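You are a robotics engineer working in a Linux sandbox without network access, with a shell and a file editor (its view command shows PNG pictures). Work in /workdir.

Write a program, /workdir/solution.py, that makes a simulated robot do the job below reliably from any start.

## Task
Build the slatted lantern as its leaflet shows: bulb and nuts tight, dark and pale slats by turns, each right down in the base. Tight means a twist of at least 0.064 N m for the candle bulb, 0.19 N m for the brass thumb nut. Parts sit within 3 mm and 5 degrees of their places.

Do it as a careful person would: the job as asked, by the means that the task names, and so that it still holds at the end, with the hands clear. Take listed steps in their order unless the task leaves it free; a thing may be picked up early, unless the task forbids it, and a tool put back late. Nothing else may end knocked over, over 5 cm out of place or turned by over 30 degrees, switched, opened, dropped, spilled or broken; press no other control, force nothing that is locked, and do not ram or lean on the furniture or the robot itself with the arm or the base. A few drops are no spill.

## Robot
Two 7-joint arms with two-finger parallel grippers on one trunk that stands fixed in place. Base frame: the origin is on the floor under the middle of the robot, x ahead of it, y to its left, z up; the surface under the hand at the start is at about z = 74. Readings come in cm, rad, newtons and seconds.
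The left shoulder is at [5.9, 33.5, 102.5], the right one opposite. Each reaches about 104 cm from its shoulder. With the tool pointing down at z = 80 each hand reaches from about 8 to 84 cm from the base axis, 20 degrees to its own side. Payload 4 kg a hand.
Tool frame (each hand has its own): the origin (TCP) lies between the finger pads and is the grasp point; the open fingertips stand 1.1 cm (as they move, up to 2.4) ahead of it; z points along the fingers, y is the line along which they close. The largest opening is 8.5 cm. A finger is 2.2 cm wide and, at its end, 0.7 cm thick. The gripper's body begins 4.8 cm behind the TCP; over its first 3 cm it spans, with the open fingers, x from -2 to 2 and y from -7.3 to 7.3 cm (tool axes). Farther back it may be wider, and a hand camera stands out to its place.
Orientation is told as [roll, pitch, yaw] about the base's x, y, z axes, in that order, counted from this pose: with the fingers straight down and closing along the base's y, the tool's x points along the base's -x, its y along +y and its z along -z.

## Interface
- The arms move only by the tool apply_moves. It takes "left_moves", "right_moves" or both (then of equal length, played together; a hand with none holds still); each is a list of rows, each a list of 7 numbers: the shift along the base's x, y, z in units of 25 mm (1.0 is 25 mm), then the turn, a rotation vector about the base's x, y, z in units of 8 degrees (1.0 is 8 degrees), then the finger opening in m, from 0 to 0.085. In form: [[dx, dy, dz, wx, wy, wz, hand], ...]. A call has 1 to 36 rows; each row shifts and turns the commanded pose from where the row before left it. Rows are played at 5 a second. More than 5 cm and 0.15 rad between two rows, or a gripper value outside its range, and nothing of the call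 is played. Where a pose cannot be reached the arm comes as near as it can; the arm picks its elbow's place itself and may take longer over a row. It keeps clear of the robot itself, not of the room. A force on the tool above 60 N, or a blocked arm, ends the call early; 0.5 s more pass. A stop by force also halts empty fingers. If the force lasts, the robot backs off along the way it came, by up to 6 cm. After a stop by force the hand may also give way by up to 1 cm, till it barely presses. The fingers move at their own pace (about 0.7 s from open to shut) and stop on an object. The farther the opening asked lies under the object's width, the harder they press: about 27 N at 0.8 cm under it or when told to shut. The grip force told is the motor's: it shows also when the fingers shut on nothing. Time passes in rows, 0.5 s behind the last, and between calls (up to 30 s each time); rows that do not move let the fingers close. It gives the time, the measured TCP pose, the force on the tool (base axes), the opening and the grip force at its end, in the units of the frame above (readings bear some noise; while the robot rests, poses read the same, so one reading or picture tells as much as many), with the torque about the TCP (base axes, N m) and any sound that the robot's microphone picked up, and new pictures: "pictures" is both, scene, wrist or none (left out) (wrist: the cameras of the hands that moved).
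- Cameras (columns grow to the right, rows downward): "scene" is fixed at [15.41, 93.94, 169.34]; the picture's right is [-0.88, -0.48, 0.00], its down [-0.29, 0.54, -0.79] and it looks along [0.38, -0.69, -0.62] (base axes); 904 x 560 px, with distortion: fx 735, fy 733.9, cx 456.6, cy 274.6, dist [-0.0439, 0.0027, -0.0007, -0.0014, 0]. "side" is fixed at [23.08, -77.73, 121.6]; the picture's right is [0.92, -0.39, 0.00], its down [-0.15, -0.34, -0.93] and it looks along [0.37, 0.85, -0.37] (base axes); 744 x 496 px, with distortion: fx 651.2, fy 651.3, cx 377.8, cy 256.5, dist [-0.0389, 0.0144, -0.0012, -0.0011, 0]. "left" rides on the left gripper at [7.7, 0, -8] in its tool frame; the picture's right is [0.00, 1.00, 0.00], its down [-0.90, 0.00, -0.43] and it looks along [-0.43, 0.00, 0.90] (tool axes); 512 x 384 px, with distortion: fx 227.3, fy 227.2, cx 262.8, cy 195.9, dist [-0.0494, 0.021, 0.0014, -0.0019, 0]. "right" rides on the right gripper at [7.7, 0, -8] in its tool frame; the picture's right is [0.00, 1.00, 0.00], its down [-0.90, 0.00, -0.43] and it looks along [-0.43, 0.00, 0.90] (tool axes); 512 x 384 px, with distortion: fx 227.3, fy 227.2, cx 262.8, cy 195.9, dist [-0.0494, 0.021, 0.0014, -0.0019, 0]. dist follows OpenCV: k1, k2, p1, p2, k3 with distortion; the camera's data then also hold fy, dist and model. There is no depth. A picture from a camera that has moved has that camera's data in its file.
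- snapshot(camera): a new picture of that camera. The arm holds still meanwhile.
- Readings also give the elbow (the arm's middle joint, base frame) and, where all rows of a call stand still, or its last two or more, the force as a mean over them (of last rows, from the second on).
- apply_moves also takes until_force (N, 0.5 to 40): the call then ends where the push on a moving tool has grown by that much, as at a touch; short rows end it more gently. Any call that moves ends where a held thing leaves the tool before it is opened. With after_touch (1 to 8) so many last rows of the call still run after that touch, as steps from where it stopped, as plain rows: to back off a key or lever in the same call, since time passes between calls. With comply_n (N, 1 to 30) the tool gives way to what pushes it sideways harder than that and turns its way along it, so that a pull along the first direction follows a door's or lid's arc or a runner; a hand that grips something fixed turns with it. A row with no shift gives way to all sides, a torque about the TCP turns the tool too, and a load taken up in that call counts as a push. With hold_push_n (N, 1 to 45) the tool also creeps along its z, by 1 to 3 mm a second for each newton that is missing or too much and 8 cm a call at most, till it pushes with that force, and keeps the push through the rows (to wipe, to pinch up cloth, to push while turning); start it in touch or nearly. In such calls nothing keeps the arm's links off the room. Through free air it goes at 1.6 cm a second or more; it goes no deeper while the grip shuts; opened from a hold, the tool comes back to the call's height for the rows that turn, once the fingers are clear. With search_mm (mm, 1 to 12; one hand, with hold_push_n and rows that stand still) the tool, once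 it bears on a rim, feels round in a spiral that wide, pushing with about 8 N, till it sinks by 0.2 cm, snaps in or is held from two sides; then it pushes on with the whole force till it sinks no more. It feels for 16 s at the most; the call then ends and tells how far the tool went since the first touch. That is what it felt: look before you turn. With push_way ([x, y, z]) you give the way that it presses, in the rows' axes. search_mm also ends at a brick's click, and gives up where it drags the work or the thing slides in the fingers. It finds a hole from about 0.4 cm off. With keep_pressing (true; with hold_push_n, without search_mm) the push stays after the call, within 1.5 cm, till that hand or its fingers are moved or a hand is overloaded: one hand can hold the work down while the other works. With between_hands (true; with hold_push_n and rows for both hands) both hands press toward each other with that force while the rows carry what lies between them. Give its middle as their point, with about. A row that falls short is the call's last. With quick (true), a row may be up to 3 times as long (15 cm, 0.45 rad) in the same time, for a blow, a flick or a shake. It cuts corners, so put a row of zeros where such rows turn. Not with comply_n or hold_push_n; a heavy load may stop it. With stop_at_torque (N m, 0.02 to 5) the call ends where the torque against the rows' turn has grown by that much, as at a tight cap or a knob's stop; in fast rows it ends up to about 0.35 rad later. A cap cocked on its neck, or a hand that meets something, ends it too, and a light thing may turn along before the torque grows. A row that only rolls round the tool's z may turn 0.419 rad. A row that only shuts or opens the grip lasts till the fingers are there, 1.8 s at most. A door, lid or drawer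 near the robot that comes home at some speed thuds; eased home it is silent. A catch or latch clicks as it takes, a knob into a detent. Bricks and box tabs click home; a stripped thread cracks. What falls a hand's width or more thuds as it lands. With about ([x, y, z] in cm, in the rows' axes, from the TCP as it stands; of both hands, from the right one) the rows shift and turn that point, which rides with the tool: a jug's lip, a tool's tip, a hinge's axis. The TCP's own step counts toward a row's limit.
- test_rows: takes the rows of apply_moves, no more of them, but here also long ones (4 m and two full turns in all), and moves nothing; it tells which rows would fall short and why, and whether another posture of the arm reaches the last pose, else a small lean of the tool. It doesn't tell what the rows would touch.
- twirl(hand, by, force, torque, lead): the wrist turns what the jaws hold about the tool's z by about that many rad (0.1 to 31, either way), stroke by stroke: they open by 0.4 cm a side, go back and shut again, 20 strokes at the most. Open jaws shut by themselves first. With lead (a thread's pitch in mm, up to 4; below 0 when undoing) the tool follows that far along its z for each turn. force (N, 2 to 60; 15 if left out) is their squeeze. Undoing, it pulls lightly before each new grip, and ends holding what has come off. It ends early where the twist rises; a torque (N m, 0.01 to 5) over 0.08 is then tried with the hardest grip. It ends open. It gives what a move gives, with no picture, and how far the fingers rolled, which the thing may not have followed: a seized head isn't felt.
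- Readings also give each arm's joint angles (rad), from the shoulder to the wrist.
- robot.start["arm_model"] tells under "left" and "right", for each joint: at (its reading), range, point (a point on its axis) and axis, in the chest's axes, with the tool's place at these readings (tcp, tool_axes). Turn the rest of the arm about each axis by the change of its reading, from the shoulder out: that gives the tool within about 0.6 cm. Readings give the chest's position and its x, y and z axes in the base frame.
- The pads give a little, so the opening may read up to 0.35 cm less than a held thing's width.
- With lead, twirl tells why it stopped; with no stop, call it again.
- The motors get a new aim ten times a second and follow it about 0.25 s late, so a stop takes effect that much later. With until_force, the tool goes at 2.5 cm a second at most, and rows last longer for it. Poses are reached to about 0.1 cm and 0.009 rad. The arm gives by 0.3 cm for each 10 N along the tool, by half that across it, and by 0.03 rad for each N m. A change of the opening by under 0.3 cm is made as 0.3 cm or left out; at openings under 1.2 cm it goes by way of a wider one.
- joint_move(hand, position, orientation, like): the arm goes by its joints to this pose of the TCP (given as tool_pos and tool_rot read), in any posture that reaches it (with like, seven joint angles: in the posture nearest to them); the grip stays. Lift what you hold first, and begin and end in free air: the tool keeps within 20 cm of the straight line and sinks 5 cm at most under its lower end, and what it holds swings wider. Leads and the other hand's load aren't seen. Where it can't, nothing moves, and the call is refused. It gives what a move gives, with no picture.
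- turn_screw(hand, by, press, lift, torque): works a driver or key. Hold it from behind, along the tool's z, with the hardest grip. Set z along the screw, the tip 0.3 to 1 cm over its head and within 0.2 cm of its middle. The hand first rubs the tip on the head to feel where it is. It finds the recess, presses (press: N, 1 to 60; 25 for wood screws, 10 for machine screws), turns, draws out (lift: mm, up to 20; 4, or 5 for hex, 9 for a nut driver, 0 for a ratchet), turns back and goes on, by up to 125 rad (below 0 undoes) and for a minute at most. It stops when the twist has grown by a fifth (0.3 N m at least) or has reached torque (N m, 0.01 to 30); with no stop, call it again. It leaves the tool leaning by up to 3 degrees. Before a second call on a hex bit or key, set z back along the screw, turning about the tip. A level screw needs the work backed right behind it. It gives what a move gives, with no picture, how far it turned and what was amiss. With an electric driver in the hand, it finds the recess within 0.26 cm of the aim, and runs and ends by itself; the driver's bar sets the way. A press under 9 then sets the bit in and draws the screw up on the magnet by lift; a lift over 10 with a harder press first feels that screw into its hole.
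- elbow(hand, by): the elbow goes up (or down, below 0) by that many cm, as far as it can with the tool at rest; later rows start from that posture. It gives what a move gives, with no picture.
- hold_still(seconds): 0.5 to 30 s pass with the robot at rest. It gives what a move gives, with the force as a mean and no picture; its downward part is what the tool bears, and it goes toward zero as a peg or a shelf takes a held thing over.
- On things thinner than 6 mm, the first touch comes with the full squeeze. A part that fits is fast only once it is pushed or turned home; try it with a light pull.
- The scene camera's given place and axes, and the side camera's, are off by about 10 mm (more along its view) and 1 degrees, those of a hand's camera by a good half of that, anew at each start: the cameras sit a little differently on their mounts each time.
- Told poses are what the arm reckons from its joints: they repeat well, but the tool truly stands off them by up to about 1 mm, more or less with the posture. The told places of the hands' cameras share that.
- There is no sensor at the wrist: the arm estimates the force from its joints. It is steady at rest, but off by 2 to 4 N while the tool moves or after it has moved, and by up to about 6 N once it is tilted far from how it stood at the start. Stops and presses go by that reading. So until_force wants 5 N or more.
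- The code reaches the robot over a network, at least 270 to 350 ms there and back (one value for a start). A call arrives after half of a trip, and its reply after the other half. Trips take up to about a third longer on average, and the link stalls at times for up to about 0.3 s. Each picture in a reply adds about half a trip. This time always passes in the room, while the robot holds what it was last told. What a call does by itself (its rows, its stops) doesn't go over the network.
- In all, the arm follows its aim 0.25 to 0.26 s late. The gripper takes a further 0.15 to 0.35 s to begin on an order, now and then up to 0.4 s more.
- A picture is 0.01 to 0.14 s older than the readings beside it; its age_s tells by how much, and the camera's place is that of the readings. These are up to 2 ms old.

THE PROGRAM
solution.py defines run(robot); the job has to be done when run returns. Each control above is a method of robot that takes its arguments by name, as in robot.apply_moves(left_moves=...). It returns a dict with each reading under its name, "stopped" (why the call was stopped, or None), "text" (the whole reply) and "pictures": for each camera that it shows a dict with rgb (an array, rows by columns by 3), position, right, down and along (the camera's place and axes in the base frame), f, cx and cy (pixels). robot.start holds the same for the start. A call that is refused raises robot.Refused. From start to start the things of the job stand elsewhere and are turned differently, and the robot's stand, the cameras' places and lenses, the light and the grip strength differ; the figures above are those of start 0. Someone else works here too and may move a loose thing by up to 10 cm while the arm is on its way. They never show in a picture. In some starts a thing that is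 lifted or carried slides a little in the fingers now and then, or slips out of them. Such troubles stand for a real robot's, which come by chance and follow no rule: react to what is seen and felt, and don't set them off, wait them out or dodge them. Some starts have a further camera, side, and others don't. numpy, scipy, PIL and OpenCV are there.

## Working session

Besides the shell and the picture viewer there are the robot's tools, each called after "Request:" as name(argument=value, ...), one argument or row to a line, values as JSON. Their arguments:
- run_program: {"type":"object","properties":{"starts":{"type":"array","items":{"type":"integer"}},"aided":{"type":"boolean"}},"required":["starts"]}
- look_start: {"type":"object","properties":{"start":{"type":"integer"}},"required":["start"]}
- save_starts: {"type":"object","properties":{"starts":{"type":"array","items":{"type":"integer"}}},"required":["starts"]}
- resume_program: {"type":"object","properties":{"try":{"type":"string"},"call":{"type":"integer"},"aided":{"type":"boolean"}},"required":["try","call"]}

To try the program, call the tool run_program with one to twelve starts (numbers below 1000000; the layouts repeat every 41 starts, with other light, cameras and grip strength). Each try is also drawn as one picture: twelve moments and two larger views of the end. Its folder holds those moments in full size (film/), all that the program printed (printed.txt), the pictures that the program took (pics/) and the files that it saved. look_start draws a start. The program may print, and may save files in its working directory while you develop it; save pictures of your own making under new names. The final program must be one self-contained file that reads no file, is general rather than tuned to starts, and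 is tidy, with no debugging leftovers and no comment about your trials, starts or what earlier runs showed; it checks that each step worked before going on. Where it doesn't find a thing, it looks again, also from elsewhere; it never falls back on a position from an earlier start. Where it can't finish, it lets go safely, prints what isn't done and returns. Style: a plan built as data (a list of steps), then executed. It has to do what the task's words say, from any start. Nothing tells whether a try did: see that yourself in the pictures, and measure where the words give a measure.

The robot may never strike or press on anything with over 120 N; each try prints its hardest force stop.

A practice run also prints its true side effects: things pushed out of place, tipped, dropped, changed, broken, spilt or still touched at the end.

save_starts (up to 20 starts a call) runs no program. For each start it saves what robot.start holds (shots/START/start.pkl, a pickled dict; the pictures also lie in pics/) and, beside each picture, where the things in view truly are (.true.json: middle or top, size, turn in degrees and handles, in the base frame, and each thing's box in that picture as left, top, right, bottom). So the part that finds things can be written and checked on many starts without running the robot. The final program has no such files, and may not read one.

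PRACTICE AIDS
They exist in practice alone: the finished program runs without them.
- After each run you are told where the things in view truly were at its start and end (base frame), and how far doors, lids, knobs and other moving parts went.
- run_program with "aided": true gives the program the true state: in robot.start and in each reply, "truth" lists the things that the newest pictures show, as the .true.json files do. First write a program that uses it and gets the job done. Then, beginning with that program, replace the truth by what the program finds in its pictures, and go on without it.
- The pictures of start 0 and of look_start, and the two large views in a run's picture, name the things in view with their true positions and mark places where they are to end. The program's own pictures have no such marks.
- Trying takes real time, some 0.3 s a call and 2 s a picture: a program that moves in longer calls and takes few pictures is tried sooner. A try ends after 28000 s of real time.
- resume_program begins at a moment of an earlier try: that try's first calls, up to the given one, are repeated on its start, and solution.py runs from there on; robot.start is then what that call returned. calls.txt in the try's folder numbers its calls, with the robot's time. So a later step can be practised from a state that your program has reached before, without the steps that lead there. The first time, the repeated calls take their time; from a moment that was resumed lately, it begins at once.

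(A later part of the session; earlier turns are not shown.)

```bash
cd /workdir/dev; cat src/e_view.py src/f_find.py
```

```text
# ----------------------------------------------------------------------------------------------
# Pictures, and fitting the known shapes to their edges
# ----------------------------------------------------------------------------------------------

POOR_MERIT, FAIR_MERIT, GOOD_MERIT = 0.25, 0.36, 0.55
FIXED = (1e-3,) * 3 + (1e-5,) * 3
TONE_MIX = np.array([[0.33, 0.34, 0.33], [0.9, -0.9, 0], [0.45, 0.45, -0.9]], np.float32)
SHADE_MIX = np.array([[0.33, 0.34, 0.33], [1, 0, -1], [-0.5, 1, -0.5]], np.float32)


def remembered(method):
    """Keeps a method's results for as long as its object lives."""
    def recall(self, *key):
        if (method, key) not in self.known:
            self.known[method, key] = method(self, *key)
        return self.known[method, key]
    return recall


class View:
    """A picture, the pose of its camera, and the solids that stood in front of it."""

    def __init__(self, picture, lens_error=np.eye(4), screens=()):
        self.rgb, self.screens = np.ascontiguousarray(picture["rgb"]), list(screens)
        self.focal = np.array([picture["f"], picture.get("fy", picture["f"])], float)
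        self.centre = np.array([picture["cx"], picture["cy"]], float)
        self.distortion = np.array(picture.get("dist", np.zeros(5)), float)
        axes = np.column_stack([picture["right"], picture["down"], picture["along"]])
        self.told = pose(picture["position"], Rotation.from_matrix(axes).as_matrix())
        self.place = self.told @ lens_error
        self.size = np.array(self.rgb.shape[1::-1])
        self.tones = cv2.GaussianBlur(self.rgb.astype(np.float32) @ TONE_MIX.T, (0, 0), 0.6)
        across, down = (cv2.Sobel(self.tones, -1, *order) / 8 for order in ((1, 0), (0, 1)))
        energy = (across ** 2 + down ** 2).sum(2)
        self.grain = 1.0 + math.sqrt(np.percentile(energy, 40))
        lean = np.dstack([(across ** 2 - down ** 2).sum(2), 2 * (across * down).sum(2)])
        self.edges = cv2.GaussianBlur(lean / (energy + (2.5 * self.grain) ** 2)[..., None], (0, 0), 0.7)
        self.white, self.known = np.full(3, 150.0), {}

    @property
    def eye(self):
        return self.place[:3, 3]

    def project(self, points):
        local = (points - self.eye) @ self.place[:3, :3]
        depth = np.maximum(local[..., 2], 1e-3)
        x, y = np.clip(local[..., 0] / depth, -2, 2), np.clip(local[..., 1] / depth, -2, 2)
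        k1, k2, p1, p2, k3 = self.distortion
        r2 = x * x + y * y
        scale = 1 + r2 * (k1 + r2 * (k2 + r2 * k3)) * (r2 < 3) + 2 * (p1 * y + p2 * x)
        return np.stack([x * scale + p2 * r2, y * scale + p1 * r2], -1) * self.focal + self.centre

    def rays(self, pixels):
        flat = cv2.undistortPoints(((pixels - self.centre) / self.focal).reshape(-1, 1, 2), np.eye(3), self.distortion)
        return unit(np.column_stack([flat[:, 0], np.ones(len(flat))]) @ self.place[:3, :3].T)

    def sees(self, points, solids=(), screened=True):
        pixels = self.project(points)
        seen = ((pixels > 4) & (pixels < self.size - 5)).all(1)
        if not seen.any():
            return seen
        ways = unit(points - self.eye)
        middle = unit(ways[seen].mean(0))
        spread = math.acos(min((ways[seen] @ middle).min(), 1))
        for solid in [*self.screens, *solids] if screened else solids:
            to_solid = solid.place[:3, 3] - self.eye
            far, size = length(to_solid), length(solid.half)
            if far < size or math.acos(np.clip(to_solid @ middle / far, -1, 1)) < spread + math.asin(size / far):
                seen &= ~solid.blocks(self.eye, points)
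        return seen

    @cached_property
    def clear(self):
        """1 where the picture is not taken up by the robot itself, else 0."""
        columns, rows = np.meshgrid(*(np.arange(2, n, 4.0) - 0.5 for n in self.size))
        points = self.eye + 100 * self.rays(np.dstack([columns, rows]))
        hidden = np.any([solid.blocks(self.eye, points, -0.15) for solid in self.screens] + [points[:, 0] * 0], 0)
        return cv2.resize(1 - hidden.reshape(rows.shape).astype(np.float32), tuple(self.size))

    @remembered
    def likeness(self, colour):
        """How well each pixel agrees with a colour, beside whether it counts."""
        shades = np.log((cv2.GaussianBlur(self.rgb.astype(np.float32), (0, 0), 0.8) + 8) / (self.white + 8)) @ SHADE_MIX.T
        low, high = np.transpose(colour)
        outside = np.maximum(np.maximum(low - shades, shades - high), 0) / (0.12, 0.035, 0.008)
        return np.dstack([np.exp(-(outside ** 2).sum(2)) * self.clear, self.clear]).astype(np.float32)


def sample(image, pixels):
    """An image's values at some pixels."""
    flat = pixels.reshape(-1, 2).astype(np.float32)
    table = np.resize(flat, (len(flat) // 1000 + 1, 1000, 2))
    values = cv2.remap(image, table, None, cv2.INTER_LINEAR, borderMode=cv2.BORDER_CONSTANT)
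    return values.reshape(-1, *image.shape[2:])[:len(flat)].reshape(*pixels.shape[:-1], *image.shape[2:])


class Trace:
    """The edges of a thing that a view ought to show, as points in the thing's frame."""

    def __init__(self, kind, place, view, solids, pixels_apart=3.0):
        self.view = view
        eye = carry(inverse(place), view.eye)
        spacing = pixels_apart * length(eye - kind.height / 2 * Z) / view.focal[0]
        pieces = []
        for piece in [*kind.solids, *kind.holes]:
            points, along, inward, contour = piece.outline(eye, spacing)
            hole = piece.half[2] == 0
            keep = contour if hole else np.ones(len(points), bool)
            for other in kind.solids:
                if other is not piece:
                    keep = keep & ~other.blocks(eye, points) & (hole | (other.distance(points) > 0.01))
            foreshortened = np.linalg.norm(np.cross(along, unit(points - eye)), axis=1)
            darker = contour & (kind.colour in (BLACK, DARK) or hole and kind is not COLLAR)
            pieces.append(np.column_stack([points, along, inward, np.where(contour, 1, 0.3) * foreshortened, darker])[keep])
        pieces = np.vstack(pieces)
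        self.whole = pieces[:, 9].sum()
        pieces = pieces[view.sees(carry(place, pieces[:, :3]), solids, kind is not FINGERS)]
        self.points, self.along, self.inward = pieces[:, :3], pieces[:, 3:6], pieces[:, 6:9]
        self.weight, self.darker = pieces[:, 9], pieces[:, 10] > 0

    def laid(self, place):
        """The edge points in the room and in the picture, and the edges' outward normals in the picture."""
        points = carry(place, self.points)
        pixels, ahead, inside = self.view.project(points + 0.01 * np.stack([0 * points, self.along, self.inward]) @ place[:3, :3].T)
        normals = unit(ahead - pixels)[:, ::-1] * (1, -1)
        return points, pixels, normals * np.where(((inside - pixels) * normals).sum(1) > 0, -1, 1)[:, None]

    def match(self, pixels, normals, reach):
        """How far the nearest fitting edge lies along each normal, and how sure that is."""
        steps = np.arange(-reach - 1, reach + 1.01, 0.5)
        beside = normals[:, None, None, ::-1] * (1, -1) * np.array([-1.2, 0, 1.2])[:, None]
        tones = sample(self.view.tones, pixels[:, None, None] + steps[:, None, None] * normals[:, None, None] + beside).mean(2)
        slope = tones[:, 2:] - tones[:, :-2]
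        strength = np.linalg.norm(slope, axis=2) * np.where(self.darker[:, None] & (slope[..., 0] < 0), 0.25, 1)
        before, here, after = strength[:, :-2], strength[:, 1:-1], strength[:, 2:]
        appeal = np.sqrt(here) * ((here >= before) & (here > after)) * np.exp(-0.7 * (steps[2:-2] / reach) ** 2)
        pick = np.arange(len(pixels)), appeal.argmax(1)
        before, here, after = before[pick], here[pick], after[pick]
        offset = steps[2:-2][pick[1]] + 0.25 * np.clip((after - before) / np.maximum(2 * here - before - after, 1e-6), -1, 1)
        return offset, (appeal[pick] > 0) * here ** 4 / (here ** 4 + (2 * self.view.grain) ** 4)


def traces(kind, place, views, solids, pixels_apart=3.0):
    middle = carry(place, [kind.height / 2 * Z])
    near = [view for view in views if (np.abs(view.project(middle) - view.size / 2) < view.size * 0.9).all()]
    return [t for t in (Trace(kind, place, view, solids, pixels_apart) for view in near) if len(t.points) >= 4]


def scan(kind, place, shifts, views, solids):
    """How well the pictures' edges agree with a thing at each of some shifts from a pose."""
    total, weight = np.zeros(len(shifts)), 6.0
    for trace in traces(kind, place, views, solids, 5.0):
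        some = slice(None, None, len(trace.points) // 50 + 1)
        points, _, normals = (values[some] for values in trace.laid(place))
        wanted = np.column_stack([normals[:, 0] ** 2 - normals[:, 1] ** 2, 2 * normals[:, 0] * normals[:, 1]])
        found = sample(trace.view.edges, trace.view.project(points + shifts[:, None]))
        total += np.maximum((found * wanted).sum(2), -0.2) @ trace.weight[some]
        weight += trace.weight[some].sum()
    return total / weight


@dataclass(eq=False)
class Body:
    """A thing to be fitted. The slack is how far it may shift and turn in the pivot's frame."""
    kind: Kind
    place: np.ndarray
    views: list
    solids: list                            # what may hide it
    slack: tuple = FIXED
    pivot: np.ndarray = None
    agreement: float = 0.0                  # the share of the expected edges that is there
    seen: float = 0.0                       # how many whole outlines the pictures ought to show

    def merit(self):
        share = colour_share(self.kind, self.place, self.views, self.solids)
        return self.agreement * min(1, self.seen + 0.4) * min(1, 0.2 + 2 * share)

    def is_there(self):
        return self.agreement > 0.55 or self.merit() > POOR_MERIT


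def fit(bodies, rigs=(), reaches=(3, 2, 1.5, 1.5)):
    """Moves things, and the cameras of each rig alike, till the things' edges lie on the pictures'.

    A rig is a pair of views and their slack. Each thing may look a little larger or smaller than its model."""
    found = [(n, trace) for n, body in enumerate(bodies) for trace in traces(body.kind, body.place, body.views, body.solids)]
    pivots = [pose(carry(b.place, b.kind.height / 2 * Z)) if b.pivot is None else b.pivot for b in bodies]
    slacks = [(*b.slack, 0.06 / np.ptp(b.kind.skin(), axis=0).max()) for b in bodies] + [(*slack, 1) for _, slack in rigs]
    prior = np.diag(1 / np.square(np.ravel(slacks)))
    change, moves = np.zeros(len(prior)), [np.eye(4)] * (len(bodies) + len(rigs))
    first = {thing: thing.place for thing in [*bodies, *(view for views, _ in rigs for view in views)]}

    def levers(frame, points, pull):
        pull = pull @ frame[:3, :3]
        return np.hstack([pull, np.cross(carry(inverse(frame), points), pull)])

    for reach in reaches if found else ():
        slopes, offsets, weights, owners = [], [], [], []
        for n, trace in found:
            points, pixels, normals = trace.laid(bodies[n].place)
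            offset, sure = trace.match(pixels, normals, reach)
            pull = ((trace.view.project(points + 0.01 * np.eye(3)[:, None]) - pixels) * normals).sum(2).T / 0.01
            slope = np.zeros((len(points), len(moves), 7))
            slope[:, n, :6] = levers(shifted(pivots[n], pivots[n][:3, :3] @ moves[n][:3, 3]), points, pull)
            slope[:, n, 6] = ((points - carry(bodies[n].place, bodies[n].kind.height / 2 * Z)) * pull).sum(1)
            for m, (views, _) in enumerate(rigs, len(bodies)):
                slope[:, m, :6] = -levers(trace.view.place, points, pull) * (trace.view in views)
            for column, values in zip((slopes, offsets, weights, owners),
                                      (slope.reshape(len(points), -1), offset, sure * trace.weight, np.full(len(points), n))):
                column.append(values)
        slopes, offsets, weights, owners = (np.concatenate(column) for column in (slopes, offsets, weights, owners))
        step = np.zeros(len(change))
        for scale in np.array([1, 0.6, 0.4, 0.35]) * reach:
            trust = weights / (1 + ((offsets - slopes @ step) / scale) ** 2) ** 2
            step = np.linalg.solve(slopes.T @ (slopes * trust[:, None]) + prior, slopes.T @ (trust * offsets) - prior @ change)
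        change = change + step
        change[6::7] = 0
        moves = [pose(c[:3], turn(c[3:6])) for c in change.reshape(-1, 7)]
        hits = weights * np.exp(-((offsets - slopes @ step) / 0.9) ** 2)
        for n, body in enumerate(bodies):
            body.place = pivots[n] @ moves[n] @ inverse(pivots[n]) @ first[body]
            body.agreement = hits[owners == n].sum() / (sum(t.weight.sum() for m, t in found if m == n) + 3)
            body.seen = sum(t.weight.sum() / t.whole for m, t in found if m == n)
        for (views, _), move in zip(rigs, moves[len(bodies):]):
            for view in views:
                view.place = first[view] @ move


def refit(body, shifts, swings=((0, 0, 0),)):
    """Fits a thing that has most likely stayed, but may have moved by one of some shifts and swings in its pivot's frame."""
    pivot, rough = pose(carry(body.place, body.kind.height / 2 * Z)) if body.pivot is None else body.pivot, []
    shifts = shifts @ pivot[:3, :3].T
    for swing in swings:
        place = turned(body.place, pivot[:3, :3] @ swing, pivot[:3, 3])
        scores = scan(body.kind, place, shifts, body.views, body.solids) - np.linalg.norm(shifts * (0.06, 0.06, 0.015), axis=1)
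        rough.append((scores.max(), shifted(place, shifts[scores.argmax()])))
    rival = replace(body, place=max(rough, key=lambda item: item[0])[1])
    for each in body, rival:
        fit([each], reaches=(5, 3, 2, 1.5))
    return rival if rival.merit() > 1.05 * body.merit() + 0.02 else body


def grid(x, y, z, step):
    """Shifts up to a bound along each axis."""
    return np.array(list(product(*(np.arange(-bound, bound + step / 2, step) for bound in (x, y, z)))))


def colour_share(kind, place, views, solids):
    """The share of a thing's visible body that has its colour."""
    points = carry(place, kind.core())
    votes = sum(view.sees(points + 0.6 * unit(view.eye - points), solids) @ sample(view.likeness(kind.colour), view.project(points))
                for view in views)
    return votes[0] / (votes[1] + 0.5)


def calibrate(views):
    """The error of a hand camera's mount that makes the features of its pictures meet in the room."""
    sift, features, pairs = cv2.SIFT_create(1500, contrastThreshold=0.02), [], []
    for view in views:
        grey = cv2.resize(cv2.cvtColor(view.rgb, cv2.COLOR_RGB2GRAY), None, fx=1.5, fy=1.5, interpolation=cv2.INTER_CUBIC)
        keys, looks = sift.detectAndCompute(grey, None)
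        pixels = (np.array([key.pt for key in keys]).reshape(-1, 2) + 0.25) / 1.5 - 0.5
        features.append((view.rays(pixels) @ view.place[:3, :3], looks))

    def misses(error, pairs):
        mount, result = pose(error[:3], turn(error[3:])), []
        for a, b, ways_a, ways_b in pairs:
            a, b = a.told @ mount, b.told @ mount
            plane = unit(np.cross(b[:3, 3] - a[:3, 3], ways_a @ a[:3, :3].T))
            result.append((plane * (ways_b @ b[:3, :3].T)).sum(1) * views[0].focal[0])
        return np.concatenate(result)

    for (a, (ways_a, looks_a)), (b, (ways_b, looks_b)) in combinations(zip(views, features), 2):
        matches = np.array([(m.queryIdx, m.trainIdx) for m, second in cv2.BFMatcher().knnMatch(looks_a, looks_b, k=2)
                            if m.distance < 0.75 * second.distance]).reshape(-1, 2)
        if len(matches) >= 8 and length(a.eye - b.eye) > 3:
            ways_a, ways_b = ways_a[matches[:, 0]], ways_b[matches[:, 1]]
            good = (np.linalg.norm(ways_a - ways_b, axis=1) > 0.02) & (np.abs(misses(np.zeros(6), [(a, b, ways_a, ways_b)])) < 12)
            pairs.append((a, b, ways_a[good], ways_b[good]))
    if sum(len(pair[2]) for pair in pairs) < 60:
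        raise Trouble("the pictures have too little in common to calibrate a hand camera")
    error, usual = np.zeros(6), np.array([0.6, 0.6, 0.6, 0.012, 0.012, 0.012])
    for scale in (2, 0.6, 0.3):
        error = least_squares(lambda e: np.append(misses(e, pairs), 0.15 * e / usual), error, loss="cauchy", f_scale=scale, x_scale=usual).x
    return pose(error[:3], turn(error[3:]))


# ----------------------------------------------------------------------------------------------
# Finding things: the pictures vote for a colour over the table, and the edges decide
# ----------------------------------------------------------------------------------------------

WORK_AREA = ((43.0, 90.0), (-60.0, 60.0))
SMALL_SLACK = (0.3, 0.3, 0.1, 0.02, 0.02, 0.03)


def mat_colour(views, floor):
    """The mat is the bluest thing on the table."""
    points = np.array(list(product(*(np.arange(*span) for span in WORK_AREA), [floor])))
    colours = np.vstack([sample(view.rgb, view.project(points))[view.sees(points)] for view in views]) + 1.0
    colours = colours[colours.sum(1) > np.percentile(colours.sum(1), 20)]
    warmth = colours[:, 0] / colours[:, 2]
    return np.median(colours[warmth < np.percentile(warmth, 30)], 0)


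class Votes:
    """The share of some views that show a colour, on level grids over an area."""

    def __init__(self, views, area=WORK_AREA, cell=0.4):
        self.views, self.cell, self.known = views, cell, {}
        self.grid = np.stack(np.meshgrid(*(np.arange(*span, cell) for span in area), indexing="ij"), -1)

    @remembered
    def layer(self, colour, level):
        points = np.dstack([self.grid, np.full(self.grid.shape[:2], level * self.cell)])
        votes = sum(sample(view.likeness(colour), view.project(points)) for view in self.views)
        return votes[..., 0] / (votes[..., 1] + 0.3)

    @remembered
    def contrast(self, colour, level, size):
        """A layer without the bands of the table's edges."""
        layer = self.layer(colour, level)
        return layer - 0.9 * np.maximum(*(ndimage.gaussian_filter1d(layer, size / self.cell, axis) for axis in (0, 1)))

    def score(self, kind, place):
        """The vote for a thing that is moved from a pose near the origin to each point of the grid."""
        core = carry(place, kind.core())
        size = 2 + 2 * round(np.linalg.norm(core[:, :2], axis=1).max())
        steps = np.unique(np.round(core / self.cell).astype(int), axis=0)
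        pad, (rows, columns) = np.abs(steps[:, :2]).max(), self.grid.shape[:2]
        layers = {k: np.pad(self.contrast(kind.colour, k, size), pad, "edge") for k in set(steps[:, 2])}
        return sum(layers[k][pad + i:pad + i + rows, pad + j:pad + j + columns] for i, j, k in steps) / len(steps)


def resting_poses(kind, floor, tilts):
    """The poses in which a thing may rest on the floor with its middle over the origin."""
    for lean in tilts:
        axes = turn(lean * DEG * X)
        middle = axes @ kind.core().mean(0)
        skin = kind.skin() @ axes.T - middle
        period = 2 * math.pi / (kind.spins if lean % 180 == 0 else 1)
        count = 1 if period < 0.5 else math.ceil(period * np.linalg.norm(skin[:, :2], axis=1).max() / (0.8 if lean % 90 == 0 else 1.2))
        for yaw in np.arange(count) * period / count:
            yield pose((0, 0, floor - skin[:, 2].min()), turn(yaw * Z)) @ pose(-middle, axes)


def collides(part, others):
    """Whether a thing would share much of its room with one of some others."""
    def inside(a, b):
        if a.kind in SLATS and b.kind is RACK or length(a.middle() - b.middle()) > 18:
            return 0.0
        points = carry(a.place, a.kind.core())
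        return (np.min([solid.distance(points) for solid in b.solids()], 0) < 0).mean()
    return any(max(inside(part, other), inside(other, part)) > 0.2 for other in others)


def judge(kind, place, views, solids, slack=(0.5, 0.5, 0.5, 0.08, 0.08, 0.08), reaches=(3, 2, 1.5, 1.5)):
    """The part that grows out of fitting a kind of thing from a pose."""
    body = Body(kind, place, views, solids, slack)
    fit([body], reaches=reaches)
    return Part(kind, body.place, merit=body.merit())


def settle(kind, guesses, shifts, views, solids):
    """The fits that grow out of the most promising of some rough poses."""
    rough = []
    for place in guesses:
        scores = scan(kind, place, shifts, views, solids)
        rough.append((scores.max(), shifted(place, shifts[scores.argmax()])))
    rough.sort(key=lambda item: -item[0])
    return [judge(kind, place, views, solids) for score, place in rough[:5] if score > 0.7 * rough[0][0]]


def search(kind, tilts, votes, bench, others):
    """The best fits at the spots that look like a kind of thing, the most likely spot first."""
    solids = bench.things()
    places = list(resting_poses(kind, bench.floor, tilts))
    scores = np.array([np.maximum(*(votes.score(kind, shifted(place, z * Z)) for z in (-MAT_THICKNESS, kind.raised / 2)))
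                       for place in places])
    best = scores.max(0)

    def best_fit(guesses, spot, reach):
        on_mat = bench.mat is not None and bench.mat.distance(np.array([*spot[:2], bench.floor])) < 0.01
        heights = np.arange(-0.3 if on_mat else -MAT_THICKNESS - 0.2, kind.raised + 0.1, 0.3)
        shifts = np.array(list(product(*[np.arange(-reach, reach + 0.1, 0.25)] * 2, heights)))
        guesses = [place for place in guesses if not collides(Part(kind, place), others)]
        fits = [part for part in settle(kind, guesses, shifts, votes.views, solids) if not collides(part, others)]
        return max(fits, key=lambda part: part.merit, default=None)

    peaks = np.argwhere((best == ndimage.maximum_filter(best, 7)) & (best > 0.05))
    for i, j in sorted(peaks, key=lambda peak: -best[tuple(peak)])[:40]:
        near = np.s_[max(i - 2, 0):i + 3, max(j - 2, 0):j + 3]
        local = scores[(slice(None), *near)].reshape(len(places), -1)
        spots = votes.grid[near].reshape(-1, 2)[local.argmax(1)]
        order = [k for k in np.argsort(-local.max(1)) if local[k].max() > 0.6 * best[i, j]]
        most = 20 if kind is BULB else 8
        order = order[:most] + [k for k in order[most:] if abs(places[k][2, 2]) > 0.99][:2]
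        part = best_fit([shifted(places[k], (*spots[k], 0)) for k in order], votes.grid[i, j], 1.0)
        if part and len(tilts) > 2 and 0.2 < part.merit < 0.65:
            spot = carry(part.place, kind.core().mean(0)) * (1, 1, 0)
            again = best_fit([shifted(place, spot) for place in places], spot, 0.5)
            part = again if again and again.merit > part.merit else part
        if part:
            yield part


def distinct(parts, count, least=FAIR_MERIT):
    kept = []
    for part in sorted(parts, key=lambda part: -part.merit):
        if part.merit > least and len(kept) < count and not collides(part, kept):
            kept.append(part)
    return kept


def find(kind, count, votes, bench, hints=(), tilts=None):
    """Up to so many things of a kind that the bench does not know yet; the hints are tried first."""
    others = bench.parts + bench.fixtures
    parts = [judge(kind, place, votes.views, bench.things(), SMALL_SLACK)
             for place in hints if not collides(Part(kind, place), others)]
    if len(distinct(parts, count)) < count:
        tilts = tilts or kind.tilts
        for group in (tilts[:1], tilts[1:]) if len(tilts) == 2 else (tilts,):
            for part in islice(search(kind, group, votes, bench, others), 2 * count + 4):
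                parts.append(part)
                if sum(kept.merit > GOOD_MERIT for kept in distinct(parts, count)) == count:
                    break
            if len(distinct(parts, count)) == count:
                break
    return distinct(parts, count)


def find_mat(views, floor):
    votes = Votes(views, cell=0.25)
    labels, _ = ndimage.label(ndimage.binary_opening(votes.layer(MAT, floor / votes.cell) > 0.45, iterations=3))
    sizes = np.bincount(labels.ravel())
    sizes[0] = 0
    middle, size, angle = cv2.minAreaRect(votes.grid[sizes[labels] > 0.15 * sizes.max()].astype(np.float32))
    if abs(wrap(angle, 180)) > 45:
        size = size[::-1]
    return Solid("box", pose((*middle, floor - MAT_THICKNESS / 2), turn(wrap(angle, 90) * DEG * Z)), np.array([*size, MAT_THICKNESS]) / 2)


def upright(place, height):
    return pose((*place[:2, 3], height), turn(heading(place) * Z))


def map_bench(rigs):
    """Finds the base and the fixtures, and trims the mounts of the cameras that took each rig of views."""
    bench, views = Bench(), [view for rig in rigs for view in rig]
    votes = Votes(views)
    anchors = find(BASE, 1, votes, bench)
    if not anchors:
        raise Trouble("the base is not in sight")
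    bench.fixtures = anchors[:]
    anchors += find(FRAME, 1, votes, bench, tilts=(0,)) + find(SLEEVE, 4, votes, bench, tilts=(0,))
    bodies = [Body(part.kind, part.place, views, [s for other in anchors if other is not part for s in other.solids()],
                   (0.5, 0.5, 0.5, 0.02, 0.02, 0.02)) for part in anchors]
    bodies += [Body(FINGERS, view.told @ inverse(CAMERA_MOUNT), [view], []) for view in views]
    for reaches in (8, 5, 3, 2), (3, 2, 1.5):
        fit(bodies, [(rig, (0.5, 0.5, 0.5, 0.01, 0.01, 0.01)) for rig in rigs], reaches)
    place = bodies[0].place
    bench.lantern = pose(place[:3, 3], turn(wrap(heading(place), math.pi / 2) * Z))
    bench.floor = place[2, 3] - BASE_HEIGHT
    bench.mat = find_mat(views, bench.floor)
    bench.fixtures = [Part(BASE, bench.lantern)]
    (near, right, _), (far, left, _) = bench.mat.extent()
    bench.area = (near - 6, far + 0.5), (right - 4, left + 4)
    bench.surroundings = [box((near - 4.5, far + 30), (right - 3, left + 3), (0, bench.floor - MAT_THICKNESS)),
                          bar((far + 3.3, 0, bench.floor - 1.5), (far + 18.3, 0, bench.floor + 26), 1, 70)]
    votes = Votes(views, bench.area)
    bench.parts = [Part(body.kind, body.place) for body in bodies[1:len(anchors)]]
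    bench.surroundings += [solid.at(part.place) for part in bench.parts for solid in part.kind.stand]
    for kind in SLATS:
        bench.parts += find(kind, 4, votes, bench, tilts=(0,))
    racks = [upright(slat.place @ inverse(slot), bench.floor) for slat in bench.loose(*SLATS) for slot in RACK_SLOTS]
    bench.fixtures += find(RACK, 2, votes, bench, racks)
    bench.fixtures += find(HOLDER, 1, votes, bench)
    for fixture in bench.fixtures:
        fixture.seat = fixture.place
    slats = [Part(DARK_SLAT, rack.place @ slot) for rack in bench.all(RACK) for slot in RACK_SLOTS]
    bench.parts = bench.loose(FRAME, SLEEVE) + slats
    for slat in slats:
        slat.kind = max(SLATS, key=lambda kind: colour_share(kind, slat.place, views, bench.things(slat)))
    return bench


def take_stock(bench, views):
    """Checks that the loose parts are where they were, and looks for those that are not."""
    seen = [judge(part.kind, part.place, views, bench.things(part), SMALL_SLACK) for part in bench.loose(*KIT)]
    bench.parts = bench.fitted(*KIT)
    for kind, count in KIT.items():
        least = POOR_MERIT if kind in SLATS else GOOD_MERIT - 0.1
        bench.parts += distinct([part for part in seen if part.kind is kind], count - len(bench.all(kind)), least)
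    votes = Votes(views, bench.area)
    for kind, count in KIT.items():
        bench.parts += find(kind, count - len(bench.all(kind)), votes, bench)
    for part in bench.loose(COLLAR, NUT, SHADE):
        for level in bench.floor, bench.floor - MAT_THICKNESS:
            if tilt(part.place) < 8 * DEG and abs(part.place[2, 3] - level) < 0.35:
                part.place = pose((*part.middle()[:2], level))
```

```bash
cd /workdir/dev; cat src/g_cell.py src/i_run.py
```

```text
# ----------------------------------------------------------------------------------------------
# The robot at its bench: getting about with two arms, and looking
# ----------------------------------------------------------------------------------------------

# The left hand's outlooks over the table: position, yaw, and lean ahead and outward in degrees.
OUTLOOKS = [((56, 44, 109), 0, (0, -20)), ((66, 30, 107), 75, (15, -12)), ((63, 38, 108), 150, (20, 0)),
            ((63, 15, 108), 180, (25, 0)), ((66, 6, 107), 100, (20, -25)), ((60, 2, 108), 30, (12, -10)),
            ((56, 24, 109), -25, (-8, 0))]
OUTLOOK_SHIFTS = [(0, 0, 0), (-5, 4, -1), (-3, -5, 1)]
VIEW_SLACK = (0.12, 0.12, 0.12, 0.004, 0.004, 0.004)
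SEATED_SLACK = (0.08, 0.08, 0.03, 0.002, 0.002, 0.008)
HELD_SLACK = (0.1, 0.1, 0.12, 0.02, 0.05, 0.02)
SLIDES, SWINGS = grid(1.2, 0, 1.5, 0.1), grid(0, 20 * DEG, 0, 2.5 * DEG)


class Cell:
    """Both arms, and what they know about the bench."""

    def __init__(self, robot):
        self.robot, self.bench, self.surveys = robot, None, 0
        self.arms = Arm(robot, "left"), Arm(robot, "right")

    def other(self, arm):
        return self.arms[arm is self.arms[0]]

    def carrier(self):
        return next((arm for arm in self.arms if arm.held), None)

    # Getting about

    def way(self, arm, goal):
        return route(arm, goal, self.bench, self.other(arm))

    def park(self, arm):
        goal = pose((45, arm.sign * 44, 103), facing(arm.sign * 30 * DEG, 0))
        if length(goal[:3, 3] - arm.tool[:3, 3]) > 1:
            path = self.way(arm, goal)
            if path is None:
                raise Trouble(f"the {arm.side} arm has no way back")
            arm.go(path)

    def travel(self, arm, poses):
        """Takes a hand to the last of some poses; the other arm makes way for all of them."""
        other = self.other(arm)
        apart = arm.sign * (poses[-1] - other.tool)[1, 3] > -8 and room_between(arm, poses[::3] + poses[-1:], other, other.tool) > 2
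        path = apart and self.way(arm, poses[-1])
        if not path:
            self.park(other)
            path = self.way(arm, poses[-1])
        if not path:
            raise Trouble(f"there is no free way for the {arm.side} hand")
        arm.go(path)

    def watch(self, worker, tools, held):
        """Sends the idle hand's camera to where it sees the work."""
        arm = self.other(worker)
        arm.grip = WIDEST
        lookout = best_lookout(arm, self.bench, worker, tools, held)
        if lookout is not None and lookout is not arm.tool:
            arm.go(self.way(arm, lookout))

    def move_both(self, paths):
        rows = [arm.rows(path) for arm, path in zip(self.arms, paths)]
        count = max(map(len, rows))
        rows = [own + arm.rows([], count - len(own)) for arm, own in zip(self.arms, rows)]
        for first in range(0, count, 36):
            reply = self.robot.apply_moves(left_moves=rows[0][first:first + 36], right_moves=rows[1][first:first + 36])
            for arm in self.arms:
                arm.read(reply)
                arm.aim = arm.tool.copy()
            if reply["stopped"]:
                raise Trouble(f"the arms stopped: {reply['stopped']}")

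    # Looking

    def look(self, arm):
        picture = self.robot.snapshot(camera=arm.side)["pictures"][arm.side]
        view = View(picture, arm.lens_error, arm.solids()[:FINGER_SOLIDS] + self.other(arm).solids())
        view.white = arm.white
        return view

    def survey(self):
        """Sweeps both empty hands' cameras over the table and finds the loose parts."""
        shift, rigs = OUTLOOK_SHIFTS[self.surveys % len(OUTLOOK_SHIFTS)], ([], [])
        self.surveys += 1
        for arm in self.arms:
            arm.unwind()
        for outlooks in zip(OUTLOOKS, OUTLOOKS[::-1]):
            goals = []
            for arm, (position, yaw, (ahead, outward)) in zip(self.arms, outlooks):
                axes = turn(DEG * np.cross((ahead, arm.sign * outward, 0), Z)) @ facing(arm.sign * yaw * DEG, 0)
                goals.append(arm.within_reach(pose(np.multiply(position, (1, arm.sign, 1)) + shift, axes)))
                arm.grip = WIDEST
            if self.bench and not rigs[0]:
                for arm, goal in zip(self.arms, goals):
                    self.travel(arm, [goal])
            else:
                self.move_both([arm.sweep(arm.tool, goal) or [] for arm, goal in zip(self.arms, goals)])
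            for arm, rig in zip(self.arms, rigs):
                rig.append(self.look(arm))
        if self.bench is None:
            self.learn_cameras(rigs)
        take_stock(self.bench, rigs[0] + rigs[1])

    def learn_cameras(self, rigs):
        for arm, rig in zip(self.arms, rigs):
            error = calibrate(rig)
            for view in rig:
                view.place = view.told @ error
            arm.white = mat_colour(rig, Bench.floor)
            for view in rig:
                view.white = arm.white
        self.bench = map_bench(rigs)
        for arm, rig in zip(self.arms, rigs):
            arm.lens_error = inverse(rig[0].told) @ rig[0].place

    def sight(self, part, arms, slack, pivot, shifts, swings=((0, 0, 0),)):
        """Measures where a part is against the things that stand firm, and tells how well it was seen."""
        bench, views = self.bench, [self.look(arm) for arm in arms]
        body = refit(Body(part.kind, part.place, views, bench.things(part), slack, pivot), shifts, swings)
        marks = [mark for mark in bench.fixtures + bench.fitted(COLLAR, SLEEVE, FRAME) if mark is not part and len(views) > 1
                 and (mark.kind is not RACK or length(mark.middle() - part.middle()) < 20)]
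        part.place = body.place
        bodies = [Body(mark.kind, mark.seat, views, bench.things(mark), FIXED if mark.kind is BASE else SEATED_SLACK) for mark in marks]
        if bodies:
            fit([body, *bodies], [([view], VIEW_SLACK) for view in views])
        for thing, fitted in zip([part, *marks], [body, *bodies]):
            thing.place = fitted.place
        return body

    def sight_held(self, arm, both=True):
        """Measures how a part sits in the hand, and tells how far its foot was from where it was thought."""
        part = arm.held.part
        thought = part.place = arm.load()
        self.sight(part, self.arms if both else [arm], HELD_SLACK, arm.tool, SLIDES, SWINGS)
        arm.held.offset = inverse(arm.tool) @ part.place
        return length(part.place[:3, 3] - thought[:3, 3])


# ----------------------------------------------------------------------------------------------
# The plan, in the leaflet's order, and its execution
# ----------------------------------------------------------------------------------------------

ATTEMPTS = 4


@dataclass
class Step:
    title: str
    action: callable
    seat: Seat = None


def find_parts(cell, _):
    if cell.bench is None:
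        cell.survey()
    missing = [kind.name for kind, count in KIT.items() if len(cell.bench.all(kind)) < count]
    if missing and cell.surveys < 2:
        raise Trouble(f"not found: {', '.join(missing)}")


def clear_hands(cell, _):
    for arm in cell.arms:
        cell.park(arm)


def make_plan():
    corners = {"far left": (1, 1), "far right": (1, -1), "near left": (-1, 1), "near right": (-1, -1)}
    sides = {"far": QUARTERS[0], "left": QUARTERS[1], "right": QUARTERS[3], "near": QUARTERS[2]}
    socket = Seat(BULB, pose(2.0 * Z), 1.6)
    nuts = {name: Seat(NUT, pose((*PITCH * np.array(way), FRAME_TOP + NUT_TRAVEL)), 0.85) for name, way in corners.items()}
    plan = [Step("find the parts", find_parts),
            Step("collar over the socket", mount, Seat(COLLAR, pose(), 3.6)),
            Step("bulb into the socket", mount, socket),
            Step("screw the bulb tight", screw_bulb, socket),
            Step("shade into the collar", mount, Seat(SHADE, pose(0.25 * Z), 10.2, COLLAR))]
    plan += [Step(f"sleeve onto the {name} rod", mount, Seat(SLEEVE, pose((*PITCH * np.array(way), 0)), ROD_TIP + 0.5))
             for name, way in corners.items()]
    plan += [Step("frame onto the rods", mount, Seat(FRAME, pose(FRAME_FOOT * Z), 2.4))]
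    for name, seat in nuts.items():
        plan += [Step(f"nut onto the {name} rod", mount, seat), Step(f"screw the {name} nut tight", screw_nut, seat)]
    plan += [Step(f"{kind.name} into the {name} side", mount, Seat(kind, pose(axes=axes) @ pose((PITCH, y, -1.5), QUARTERS[1]), 16.1, FRAME))
             for kind, y in ((DARK_SLAT, -1.9), (PALE_SLAT, 1.9)) for name, axes in sides.items()]
    return plan + [Step("hands clear", clear_hands)]


def recover(cell):
    """Gets the hands into free air after a step went wrong, and takes stock anew."""
    for arm in cell.arms if cell.bench else ():
        if arm.held and arm.grips_something(arm.held.width):
            arm.go(column(arm, arm.tool, 2.0, rise_needed(arm.tool, cell.bench.ceiling(), arm.held))[1:])
        else:
            withdraw(cell, arm)
    if cell.carrier():
        cell.park(cell.other(cell.carrier()))
    else:
        cell.survey()


def carry_out(cell, step):
    """Tries a step a few times; tells whether it worked."""
    for attempt in range(ATTEMPTS):
        try:
            if attempt:
                recover(cell)
            step.action(cell, step.seat)
            return True
        except (Trouble, cell.robot.Refused) as trouble:
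            print(f"{step.title}: {trouble}")
    return False


def put_away(cell, _):
    """Sets down what a hand still holds."""
    arm = cell.carrier()
    if arm:
        opening = arm.held.width + RELEASE_PLAY
        for stop in stopovers(cell.bench, arm.held.part):
            if best_column(arm, cell.bench, arm.held, stop.goal(cell.bench), stop.gate, opening)[1] is not None:
                return set_down(cell, arm, stop)
        raise Trouble(f"there is no place to set the {arm.held.part.kind.name} down")


def run(robot):
    cell, plan = Cell(robot), make_plan()
    for number, step in enumerate(plan):
        if not carry_out(cell, step):
            if cell.bench:
                carry_out(cell, Step("let go", put_away))
                carry_out(cell, plan[-1])
            print("Not done:", "; ".join(left.title for left in plan[number:]))
            return
    print("The lantern is built.")
```

```bash
cd /workdir/dev; cat src/h_steps.py
```

```text
# ----------------------------------------------------------------------------------------------
# Taking, placing and tightening
# ----------------------------------------------------------------------------------------------

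SQUEEZE = 0.9                               # how far under a part's width the fingers are sent
NUT_TWIST, BULB_TWIST = 0.24, 0.1           # N m; a margin above what counts as tight
RESTING_SLACK = (0.15, 0.15, 0.03, 0.01, 0.01, 0.01)
BULB_TRAVEL, NUT_TRAVEL = 0.9, 0.46         # from the thread's start to tight


@dataclass
class Seat:
    """Where a kind of part is to rest."""
    kind: Kind
    place: np.ndarray                       # in the lantern's frame
    gate: float                             # the height above it at which the part is lined up
    guide: Kind = None                      # what it goes into, where that has some play

    def goal(self, bench):
        place = bench.lantern @ self.place
        guide = min(bench.all(self.guide), key=lambda part: length(part.middle() - place[:3, 3]), default=None)
        if guide is None:
            return place
        mouth = np.array([*place[:2, 3], guide.middle()[2]])
        shift = (carry(guide.place @ inverse(guide.seat), mouth) - mouth) * (1, 1, 0)
        if guide.kind is FRAME:
            return turned(place, np.cross(Z, shift) / FRAME_TOP, carry(place, 1.5 * Z))
        return shifted(place, shift)

    def occupant(self, bench):
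        foot = self.goal(bench)[:3, 3]
        return next((part for part in bench.all(self.kind) if length(part.place[:3, 3] - foot) < 1.2 and tilt(part.place) < 15 * DEG), None)


def come_down(arm, path, level):
    """Follows a column from the hand's height down to a level."""
    arm.go([p for p in path[::-1] if level - 0.01 < p[2, 3] < arm.tool[2, 3] + 0.5])


def reach_in(arm, tool, name):
    """The last few centimetres of an open hand's way, ready to stop at a touch."""
    if arm.nudge(tool, 1.0, until_force=12):
        raise Trouble(f"the {arm.side} hand met something at the {name}")
    if np.abs(arm.tool[:3, 3] - tool[:3, 3]).max() > 0.1:
        arm.nudge(tool)


def close_in(cell, arm, held, tool, opening):
    """Brings the open hand down round a loose part, and keeps an eye on the part on the way."""
    part, rise = held.part, rise_needed(tool, cell.bench.ceiling())
    near = tool[2, 3] + rise_needed(tool, carry(part.place, part.kind.skin())[:, 2].max() + 0.8)
    arm.grip = opening
    cell.travel(arm, column(arm, tool, 2.0, rise))
    for _ in range(2 if arm.tool[2, 3] > near + 6 else 1):
        body = cell.sight(part, [arm], RESTING_SLACK, None, grid(1.5, 1.5, 0, 0.15), grid(0, 0, 18 * DEG * (tilt(part.place) > 0.5), 6 * DEG))
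        if body.seen > 0.3 and not body.is_there():
            raise Trouble(f"the {part.kind.name} is not where it was")
        tool = twin(part.kind, part.place, tool @ held.offset) @ inverse(held.offset)
        come_down(arm, column(arm, tool, 2.0, rise), near)
    reach_in(arm, tool, part.kind.name)


def pick(cell, transfer):
    arm, held = transfer.arm, transfer.held
    close_in(cell, arm, held, transfer.pick, transfer.opening)
    arm.set_grip(held.width - SQUEEZE)
    if not arm.grips_something(held.width):
        raise Trouble(f"the {arm.side} hand did not get hold of the {held.part.kind.name}")
    offset = inverse(arm.tool) @ twin(held.part.kind, held.part.place, arm.tool @ held.offset)
    arm.held = Hold(held.part, pose((offset[0, 3], held.offset[1, 3], offset[2, 3]), held.offset[:3, :3]), held.width)
    arm.go(column(arm, arm.tool, draw_out(held.part.kind), rise_needed(arm.tool, cell.bench.ceiling(), arm.held))[1:])


def steer(arm, goal):
    """Brings the held part's foot over a pose, and its axes onto it, by the arm's readings."""
    kind = arm.held.part.kind
    least = max(0.35 * DEG, 0.06 / np.ptp(kind.skin(), axis=0).max())
    for count in range(5):
        place = arm.load()
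        swing = turn_vector(twin(kind, goal, place)[:3, :3] @ place[:3, :3].T)
        swing *= (np.abs(swing) > least) & (count < 2)
        if not swing.any() and (np.abs(goal[:3, 3] - place[:3, 3]) < (0.06, 0.06, 0.2)).all():
            return
        why = arm.nudge(pose(goal[:3, 3], turn(swing) @ place[:3, :3]) @ inverse(arm.held.offset))
        if why:
            raise Trouble(f"the {arm.side} arm stopped: {why}")


def lower(arm, goal, force):
    """Lowers the held part till it bears, gently at first; tells how far it is short of a pose."""
    way = goal[:3, 2] if tilt(goal) < 3 * DEG else Z
    depth = arm.load()[2, 3] - goal[2, 3] + 0.3
    steps = np.concatenate([np.arange(0.25, min(depth, 1.2), 0.25), np.arange(1.5, depth, 0.55), [depth]])
    arm.follow([shifted(arm.aim, -step * way) for step in steps], until_force=force)
    if not arm.grips_something(arm.held.width):
        raise Trouble(f"the {arm.held.part.kind.name} slipped out of the {arm.side} hand")
    return arm.load()[2, 3] - goal[2, 3]


def above(goal, height):
    return shifted(goal, height * (goal[:3, 2] if tilt(goal) < 3 * DEG else Z))


def bring_over(cell, arm, seat):
    """Carries the held part to the gate above its seat."""
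    bench, held = cell.bench, arm.held
    for _ in range(3):
        tool = best_column(arm, bench, held, seat.goal(bench), seat.gate, held.width + RELEASE_PLAY, leeway=0.13)[1]
        if tool is None:
            raise Trouble(f"the {seat.kind.name} cannot be put in its place as it is held")
        path = column(arm, tool, seat.gate, rise_needed(tool, bench.ceiling(), held))
        cell.travel(arm, path)
        if cell.sight_held(arm, both=False) < 0.4:
            break
    low = [p for p in path if p[2, 3] - tool[2, 3] < seat.gate + 0.01]
    cell.watch(arm, low, held)
    come_down(arm, path, low[-1][2, 3])


def insert(cell, arm, seat):
    """Lines the held part up by sight and lowers it till it is home; where it catches, it is eased and tried again."""
    bench, home = cell.bench, 0.18 if seat.kind is NUT else 0.25
    for _ in range(3):
        cell.sight_held(arm)
        goal = above(seat.goal(bench), seat.gate)
        miss = length(goal[:2, 3] - arm.load()[:2, 3])
        steer(arm, goal)
        if miss < 0.3:
            break
    asides, searches = [(0, 0), (0.12, 0), (-0.12, 0), (0, 0.12), (0, -0.12), (0, 0)], 0
    for count in range(9):
        lower(arm, seat.goal(bench), 11 if count else 8)
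        cell.sight_held(arm)
        short = arm.load()[2, 3] - seat.goal(bench)[2, 3]
        if short < home:
            return
        entered = short < seat.gate - 0.8 and seat.kind not in SLATS
        if searches < min(3, 1 + count // 2 if entered else (count + 1) // 2) and not (seat.kind in SLATS and short > 3):
            searches += 1
            arm.follow([], rest=2, hold_push_n=10, search_mm=4, push_way=[0, 0, -1])
            arm.aim = arm.tool.copy()
        elif asides:
            steer(arm, shifted(above(seat.goal(bench), min(short + 0.6, seat.gate)), (*asides.pop(0), 0)))
    raise Trouble(f"the {seat.kind.name} does not go into its place")


def withdraw(cell, arm):
    """Lets go of what the hand holds, and rises."""
    if arm.squeeze > 3:
        arm.set_grip(arm.opening + RELEASE_PLAY)
    arm.held = None
    arm.go(column(arm, arm.tool, 2.0, rise_needed(arm.tool, cell.bench.ceiling()))[1:])


def confirm(cell, part, goal):
    """Looks whether a part rests at a pose."""
    part.place = twin(part.kind, goal, part.place)
    body = cell.sight(part, cell.arms, (0.15, 0.15, 0.3, 0.02, 0.02, 0.02), None, grid(0, 0, 2.0, 0.1))
    goal = twin(part.kind, goal, part.place)
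    distance = length(part.middle() - carry(goal, part.kind.height / 2 * Z))
    if not body.is_there() or distance > 0.28 or gap_between(goal, part.place)[1] > 4.5 * DEG:
        part.seat = None
        raise Trouble(f"the {part.kind.name} is not seen in its place")
    part.seat = goal


def free_spots(bench, part):
    """The roomiest spots on the mat, one on each side of the base."""
    spots = grid(9, 26, 0, 1.0) + (*bench.lantern[:2, 3], bench.floor + 1) - 4 * X
    room = openness(bench, spots, part)
    return [spots[np.argmax(np.where(side * (spots[:, 1] - bench.lantern[1, 3]) > 0, room, -9))] * (1, 1, 0) for side in (-1, 1)]


def stopovers(bench, part):
    """Seats at which a part may be set down to be taken anew, the upright ones first."""
    kind = part.kind
    if kind is BULB:
        places = [(holder.place @ pose(0.3 * Z), HOLDER) for holder in bench.all(HOLDER)]
    elif kind in SLATS:
        places = [(rack.place @ slot, RACK) for rack in bench.all(RACK) for slot in RACK_SLOTS]
    else:
        places = []
    for tilts in ((0,),) * (not places) + ((98 if kind is BULB else 90,),):
        poses = list(resting_poses(kind, bench.floor, tilts))
        places += [(shifted(place, spot), None) for spot in free_spots(bench, part) for place in poses[::len(poses) // 8 + 1]]
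    others = [other for other in bench.parts if other is not part]
    return [Seat(kind, inverse(bench.lantern) @ place, draw_out(kind) + 0.5 if guide else 1.5, guide)
            for place, guide in places if not collides(Part(kind, place), others)]


def set_down(cell, arm, seat):
    bring_over(cell, arm, seat)
    insert(cell, arm, seat)
    withdraw(cell, arm)


def fetch(cell, seat):
    """Takes up a loose part so that it can go into a seat, if need be by way of stopovers."""
    bench, goal = cell.bench, seat.goal(cell.bench)
    for _ in range(5):
        parts = bench.loose(seat.kind)
        if not parts:
            raise Trouble(f"no {seat.kind.name} is in sight")
        transfer = best_transfer(cell.arms, bench, parts, goal, seat.gate)
        if transfer is None and seat.kind is not BULB:
            transfer = best_transfer(cell.arms, bench, parts, goal, seat.gate, makeshift=True)
        if transfer:
            return pick(cell, transfer)
        restage(cell, parts[0], seat)
    raise Trouble(f"no {seat.kind.name} can be taken to its place")


def restage(cell, part, seat):
    """Moves a part to a stopover from which it can go on."""
    bench, start = cell.bench, part.place
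    stops = stopovers(bench, part)
    onward = [seat] + [stop for stop in stops if tilt(stop.place) < DEG][:2]
    for stop in stops:
        transfer = best_transfer(cell.arms, bench, [part], stop.goal(bench), stop.gate, makeshift=True)
        part.place = stop.goal(bench)
        leads_on = transfer and any(best_transfer(cell.arms, bench, [part], other.goal(bench), other.gate, other is not seat)
                                    for other in (onward[:1] if tilt(stop.place) < DEG else onward[1:]))
        part.place = start
        if leads_on:
            pick(cell, transfer)
            return set_down(cell, transfer.arm, stop)
    shove(cell, part)


def shove(cell, part):
    """Pushes a part that no grip gets at into the open, and looks where it came to lie."""
    arm, path = best_shove(cell.arms, cell.bench, part)
    if arm is None:
        raise Trouble(f"the {part.kind.name} cannot be taken as it lies")
    arm.grip = 0.0
    way_down = column(arm, path[0], 1.0, rise_needed(path[0], cell.bench.ceiling()))
    cell.travel(arm, path[::6] + way_down)
    come_down(arm, way_down, cell.bench.floor + 7)
    reach_in(arm, path[0], part.kind.name)
    arm.follow(path[1:], until_force=9)
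    arm.go([shifted(arm.tool, -0.5 * unit((path[-1] - path[0])[:3, 3]))])
    arm.go(column(arm, arm.tool, 1.0, rise_needed(arm.tool, cell.bench.ceiling()))[1:])
    cell.survey()


def mount(cell, seat):
    """Puts a part into its seat. The bulb stays in the hand, to be screwed in."""
    part = None if cell.carrier() else seat.occupant(cell.bench)
    if part is None:
        if not cell.carrier():
            fetch(cell, seat)
        arm = cell.carrier()
        part = arm.held.part
        bring_over(cell, arm, seat)
        insert(cell, arm, seat)
        if seat.kind is BULB:
            return
        withdraw(cell, arm)
    confirm(cell, part, seat.goal(cell.bench))


def screw_bulb(cell, seat):
    bench, hold = cell.bench, BULB.holds[0]
    arm, bulb = cell.carrier(), bench.all(BULB)[0]
    held = Hold(bulb, inverse(grip_pose(BULB, hold, 0)), hold[2])
    if arm is None or angle_between(arm.tool[:3, 2], -Z) > 3 * DEG or length(arm.tool[:2, 3] - bench.lantern[:2, 3]) > 0.25:
        if arm:
            withdraw(cell, arm)
        options = [(*best_column(arm, bench, held, seat.goal(bench), 2.0, hold[2] + 1.8), arm) for arm in cell.arms]
        _, tool, arm = min(options, key=lambda option: option[0])
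        if tool is None:
            raise Trouble("the bulb is out of reach")
        close_in(cell, arm, held, tool, hold[2] + 1.8)
    arm.held, firm = None, False
    for _ in range(5):
        arm.read(cell.robot.twirl(hand=arm.side, by=24, force=15, torque=BULB_TWIST, lead=2.8))
        firm = "torque asked for" in arm.reply["text"] and arm.reply["fingers rolled"] < 1.0
        if firm:
            break
    arm.aim, arm.grip = arm.tool.copy(), arm.opening
    withdraw(cell, arm)
    confirm(cell, bulb, above(seat.goal(bench), -BULB_TRAVEL))
    if not firm:
        raise Trouble("the bulb does not get tight")


def twist_at(arm, nut):
    """The twist about a nut's axis that the resting hand feels."""
    arm.read(arm.robot.hold_still(seconds=0.5))
    return (arm.torque + np.cross((arm.tool[:3, 3] - nut.middle()) / 100, arm.force))[2]


def screw_nut(cell, seat):
    """Runs a nut down stroke by stroke with a grip that slips before it does harm, then tightens it in small steps."""
    bench, width = cell.bench, NUT.holds[0][2]
    nut, goal = seat.occupant(bench), above(seat.goal(bench), -NUT_TRAVEL)
    if nut is None:
        raise Trouble("the nut is not on its rod")
    seen, nut.place = nut.place, above(goal, 0.2)
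    arm, stroke = best_stroke(cell.arms, bench, nut)
    nut.place = seen
    if arm is None:
        raise Trouble("the nut is out of reach")
    arm.grip = width + RELEASE_PLAY
    path = column(arm, stroke[0], 2.0, rise_needed(stroke[0], bench.ceiling()))
    cell.travel(arm, path + stroke[::2] + path[-1:])
    come_down(arm, path, stroke[0][2, 3] + 2.0)
    reach_in(arm, stroke[0], NUT.name)
    stroke = [shifted(p, arm.aim[:3, 3] - stroke[0][:3, 3] - 0.004 * k * Z) for k, p in enumerate(stroke)]

    def turn_back():
        at = np.argmin([gap_between(p, arm.tool)[1] for p in stroke])
        arm.grip = width + RELEASE_PLAY
        arm.follow([arm.aim] + stroke[at::-1])

    for _ in range(math.ceil(60 / (15 * DEG * len(stroke)))):
        arm.grip = width - 0.25
        why = arm.follow([arm.aim] + stroke[1:], stop_at_torque=0.33)
        turn_back()
        if why and tighten(arm, nut, stroke):
            break
        turn_back()
    else:
        raise Trouble("the nut does not get tight")
    withdraw(cell, arm)
    confirm(cell, nut, goal)


def tighten(arm, nut, stroke):
    """Turns a nut on in small steps; tells whether it bore the twist that is asked for. The fingers end open."""
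    width = NUT.holds[0][2]
    free = twist_at(arm, nut)
    arm.set_grip(width - SQUEEZE)
    twist = 0.0
    for tool in [p for a, b in zip(stroke[:5], stroke[1:]) for p in line(a, b, 1, 0.07)]:
        arm.follow([tool])
        if arm.torque[2] - free > NUT_TWIST:
            twist = twist_at(arm, nut)
            if twist - free > NUT_TWIST + 0.03:
                break
    arm.set_grip(width + RELEASE_PLAY)
    return twist - free > NUT_TWIST and twist - twist_at(arm, nut) > NUT_TWIST
```

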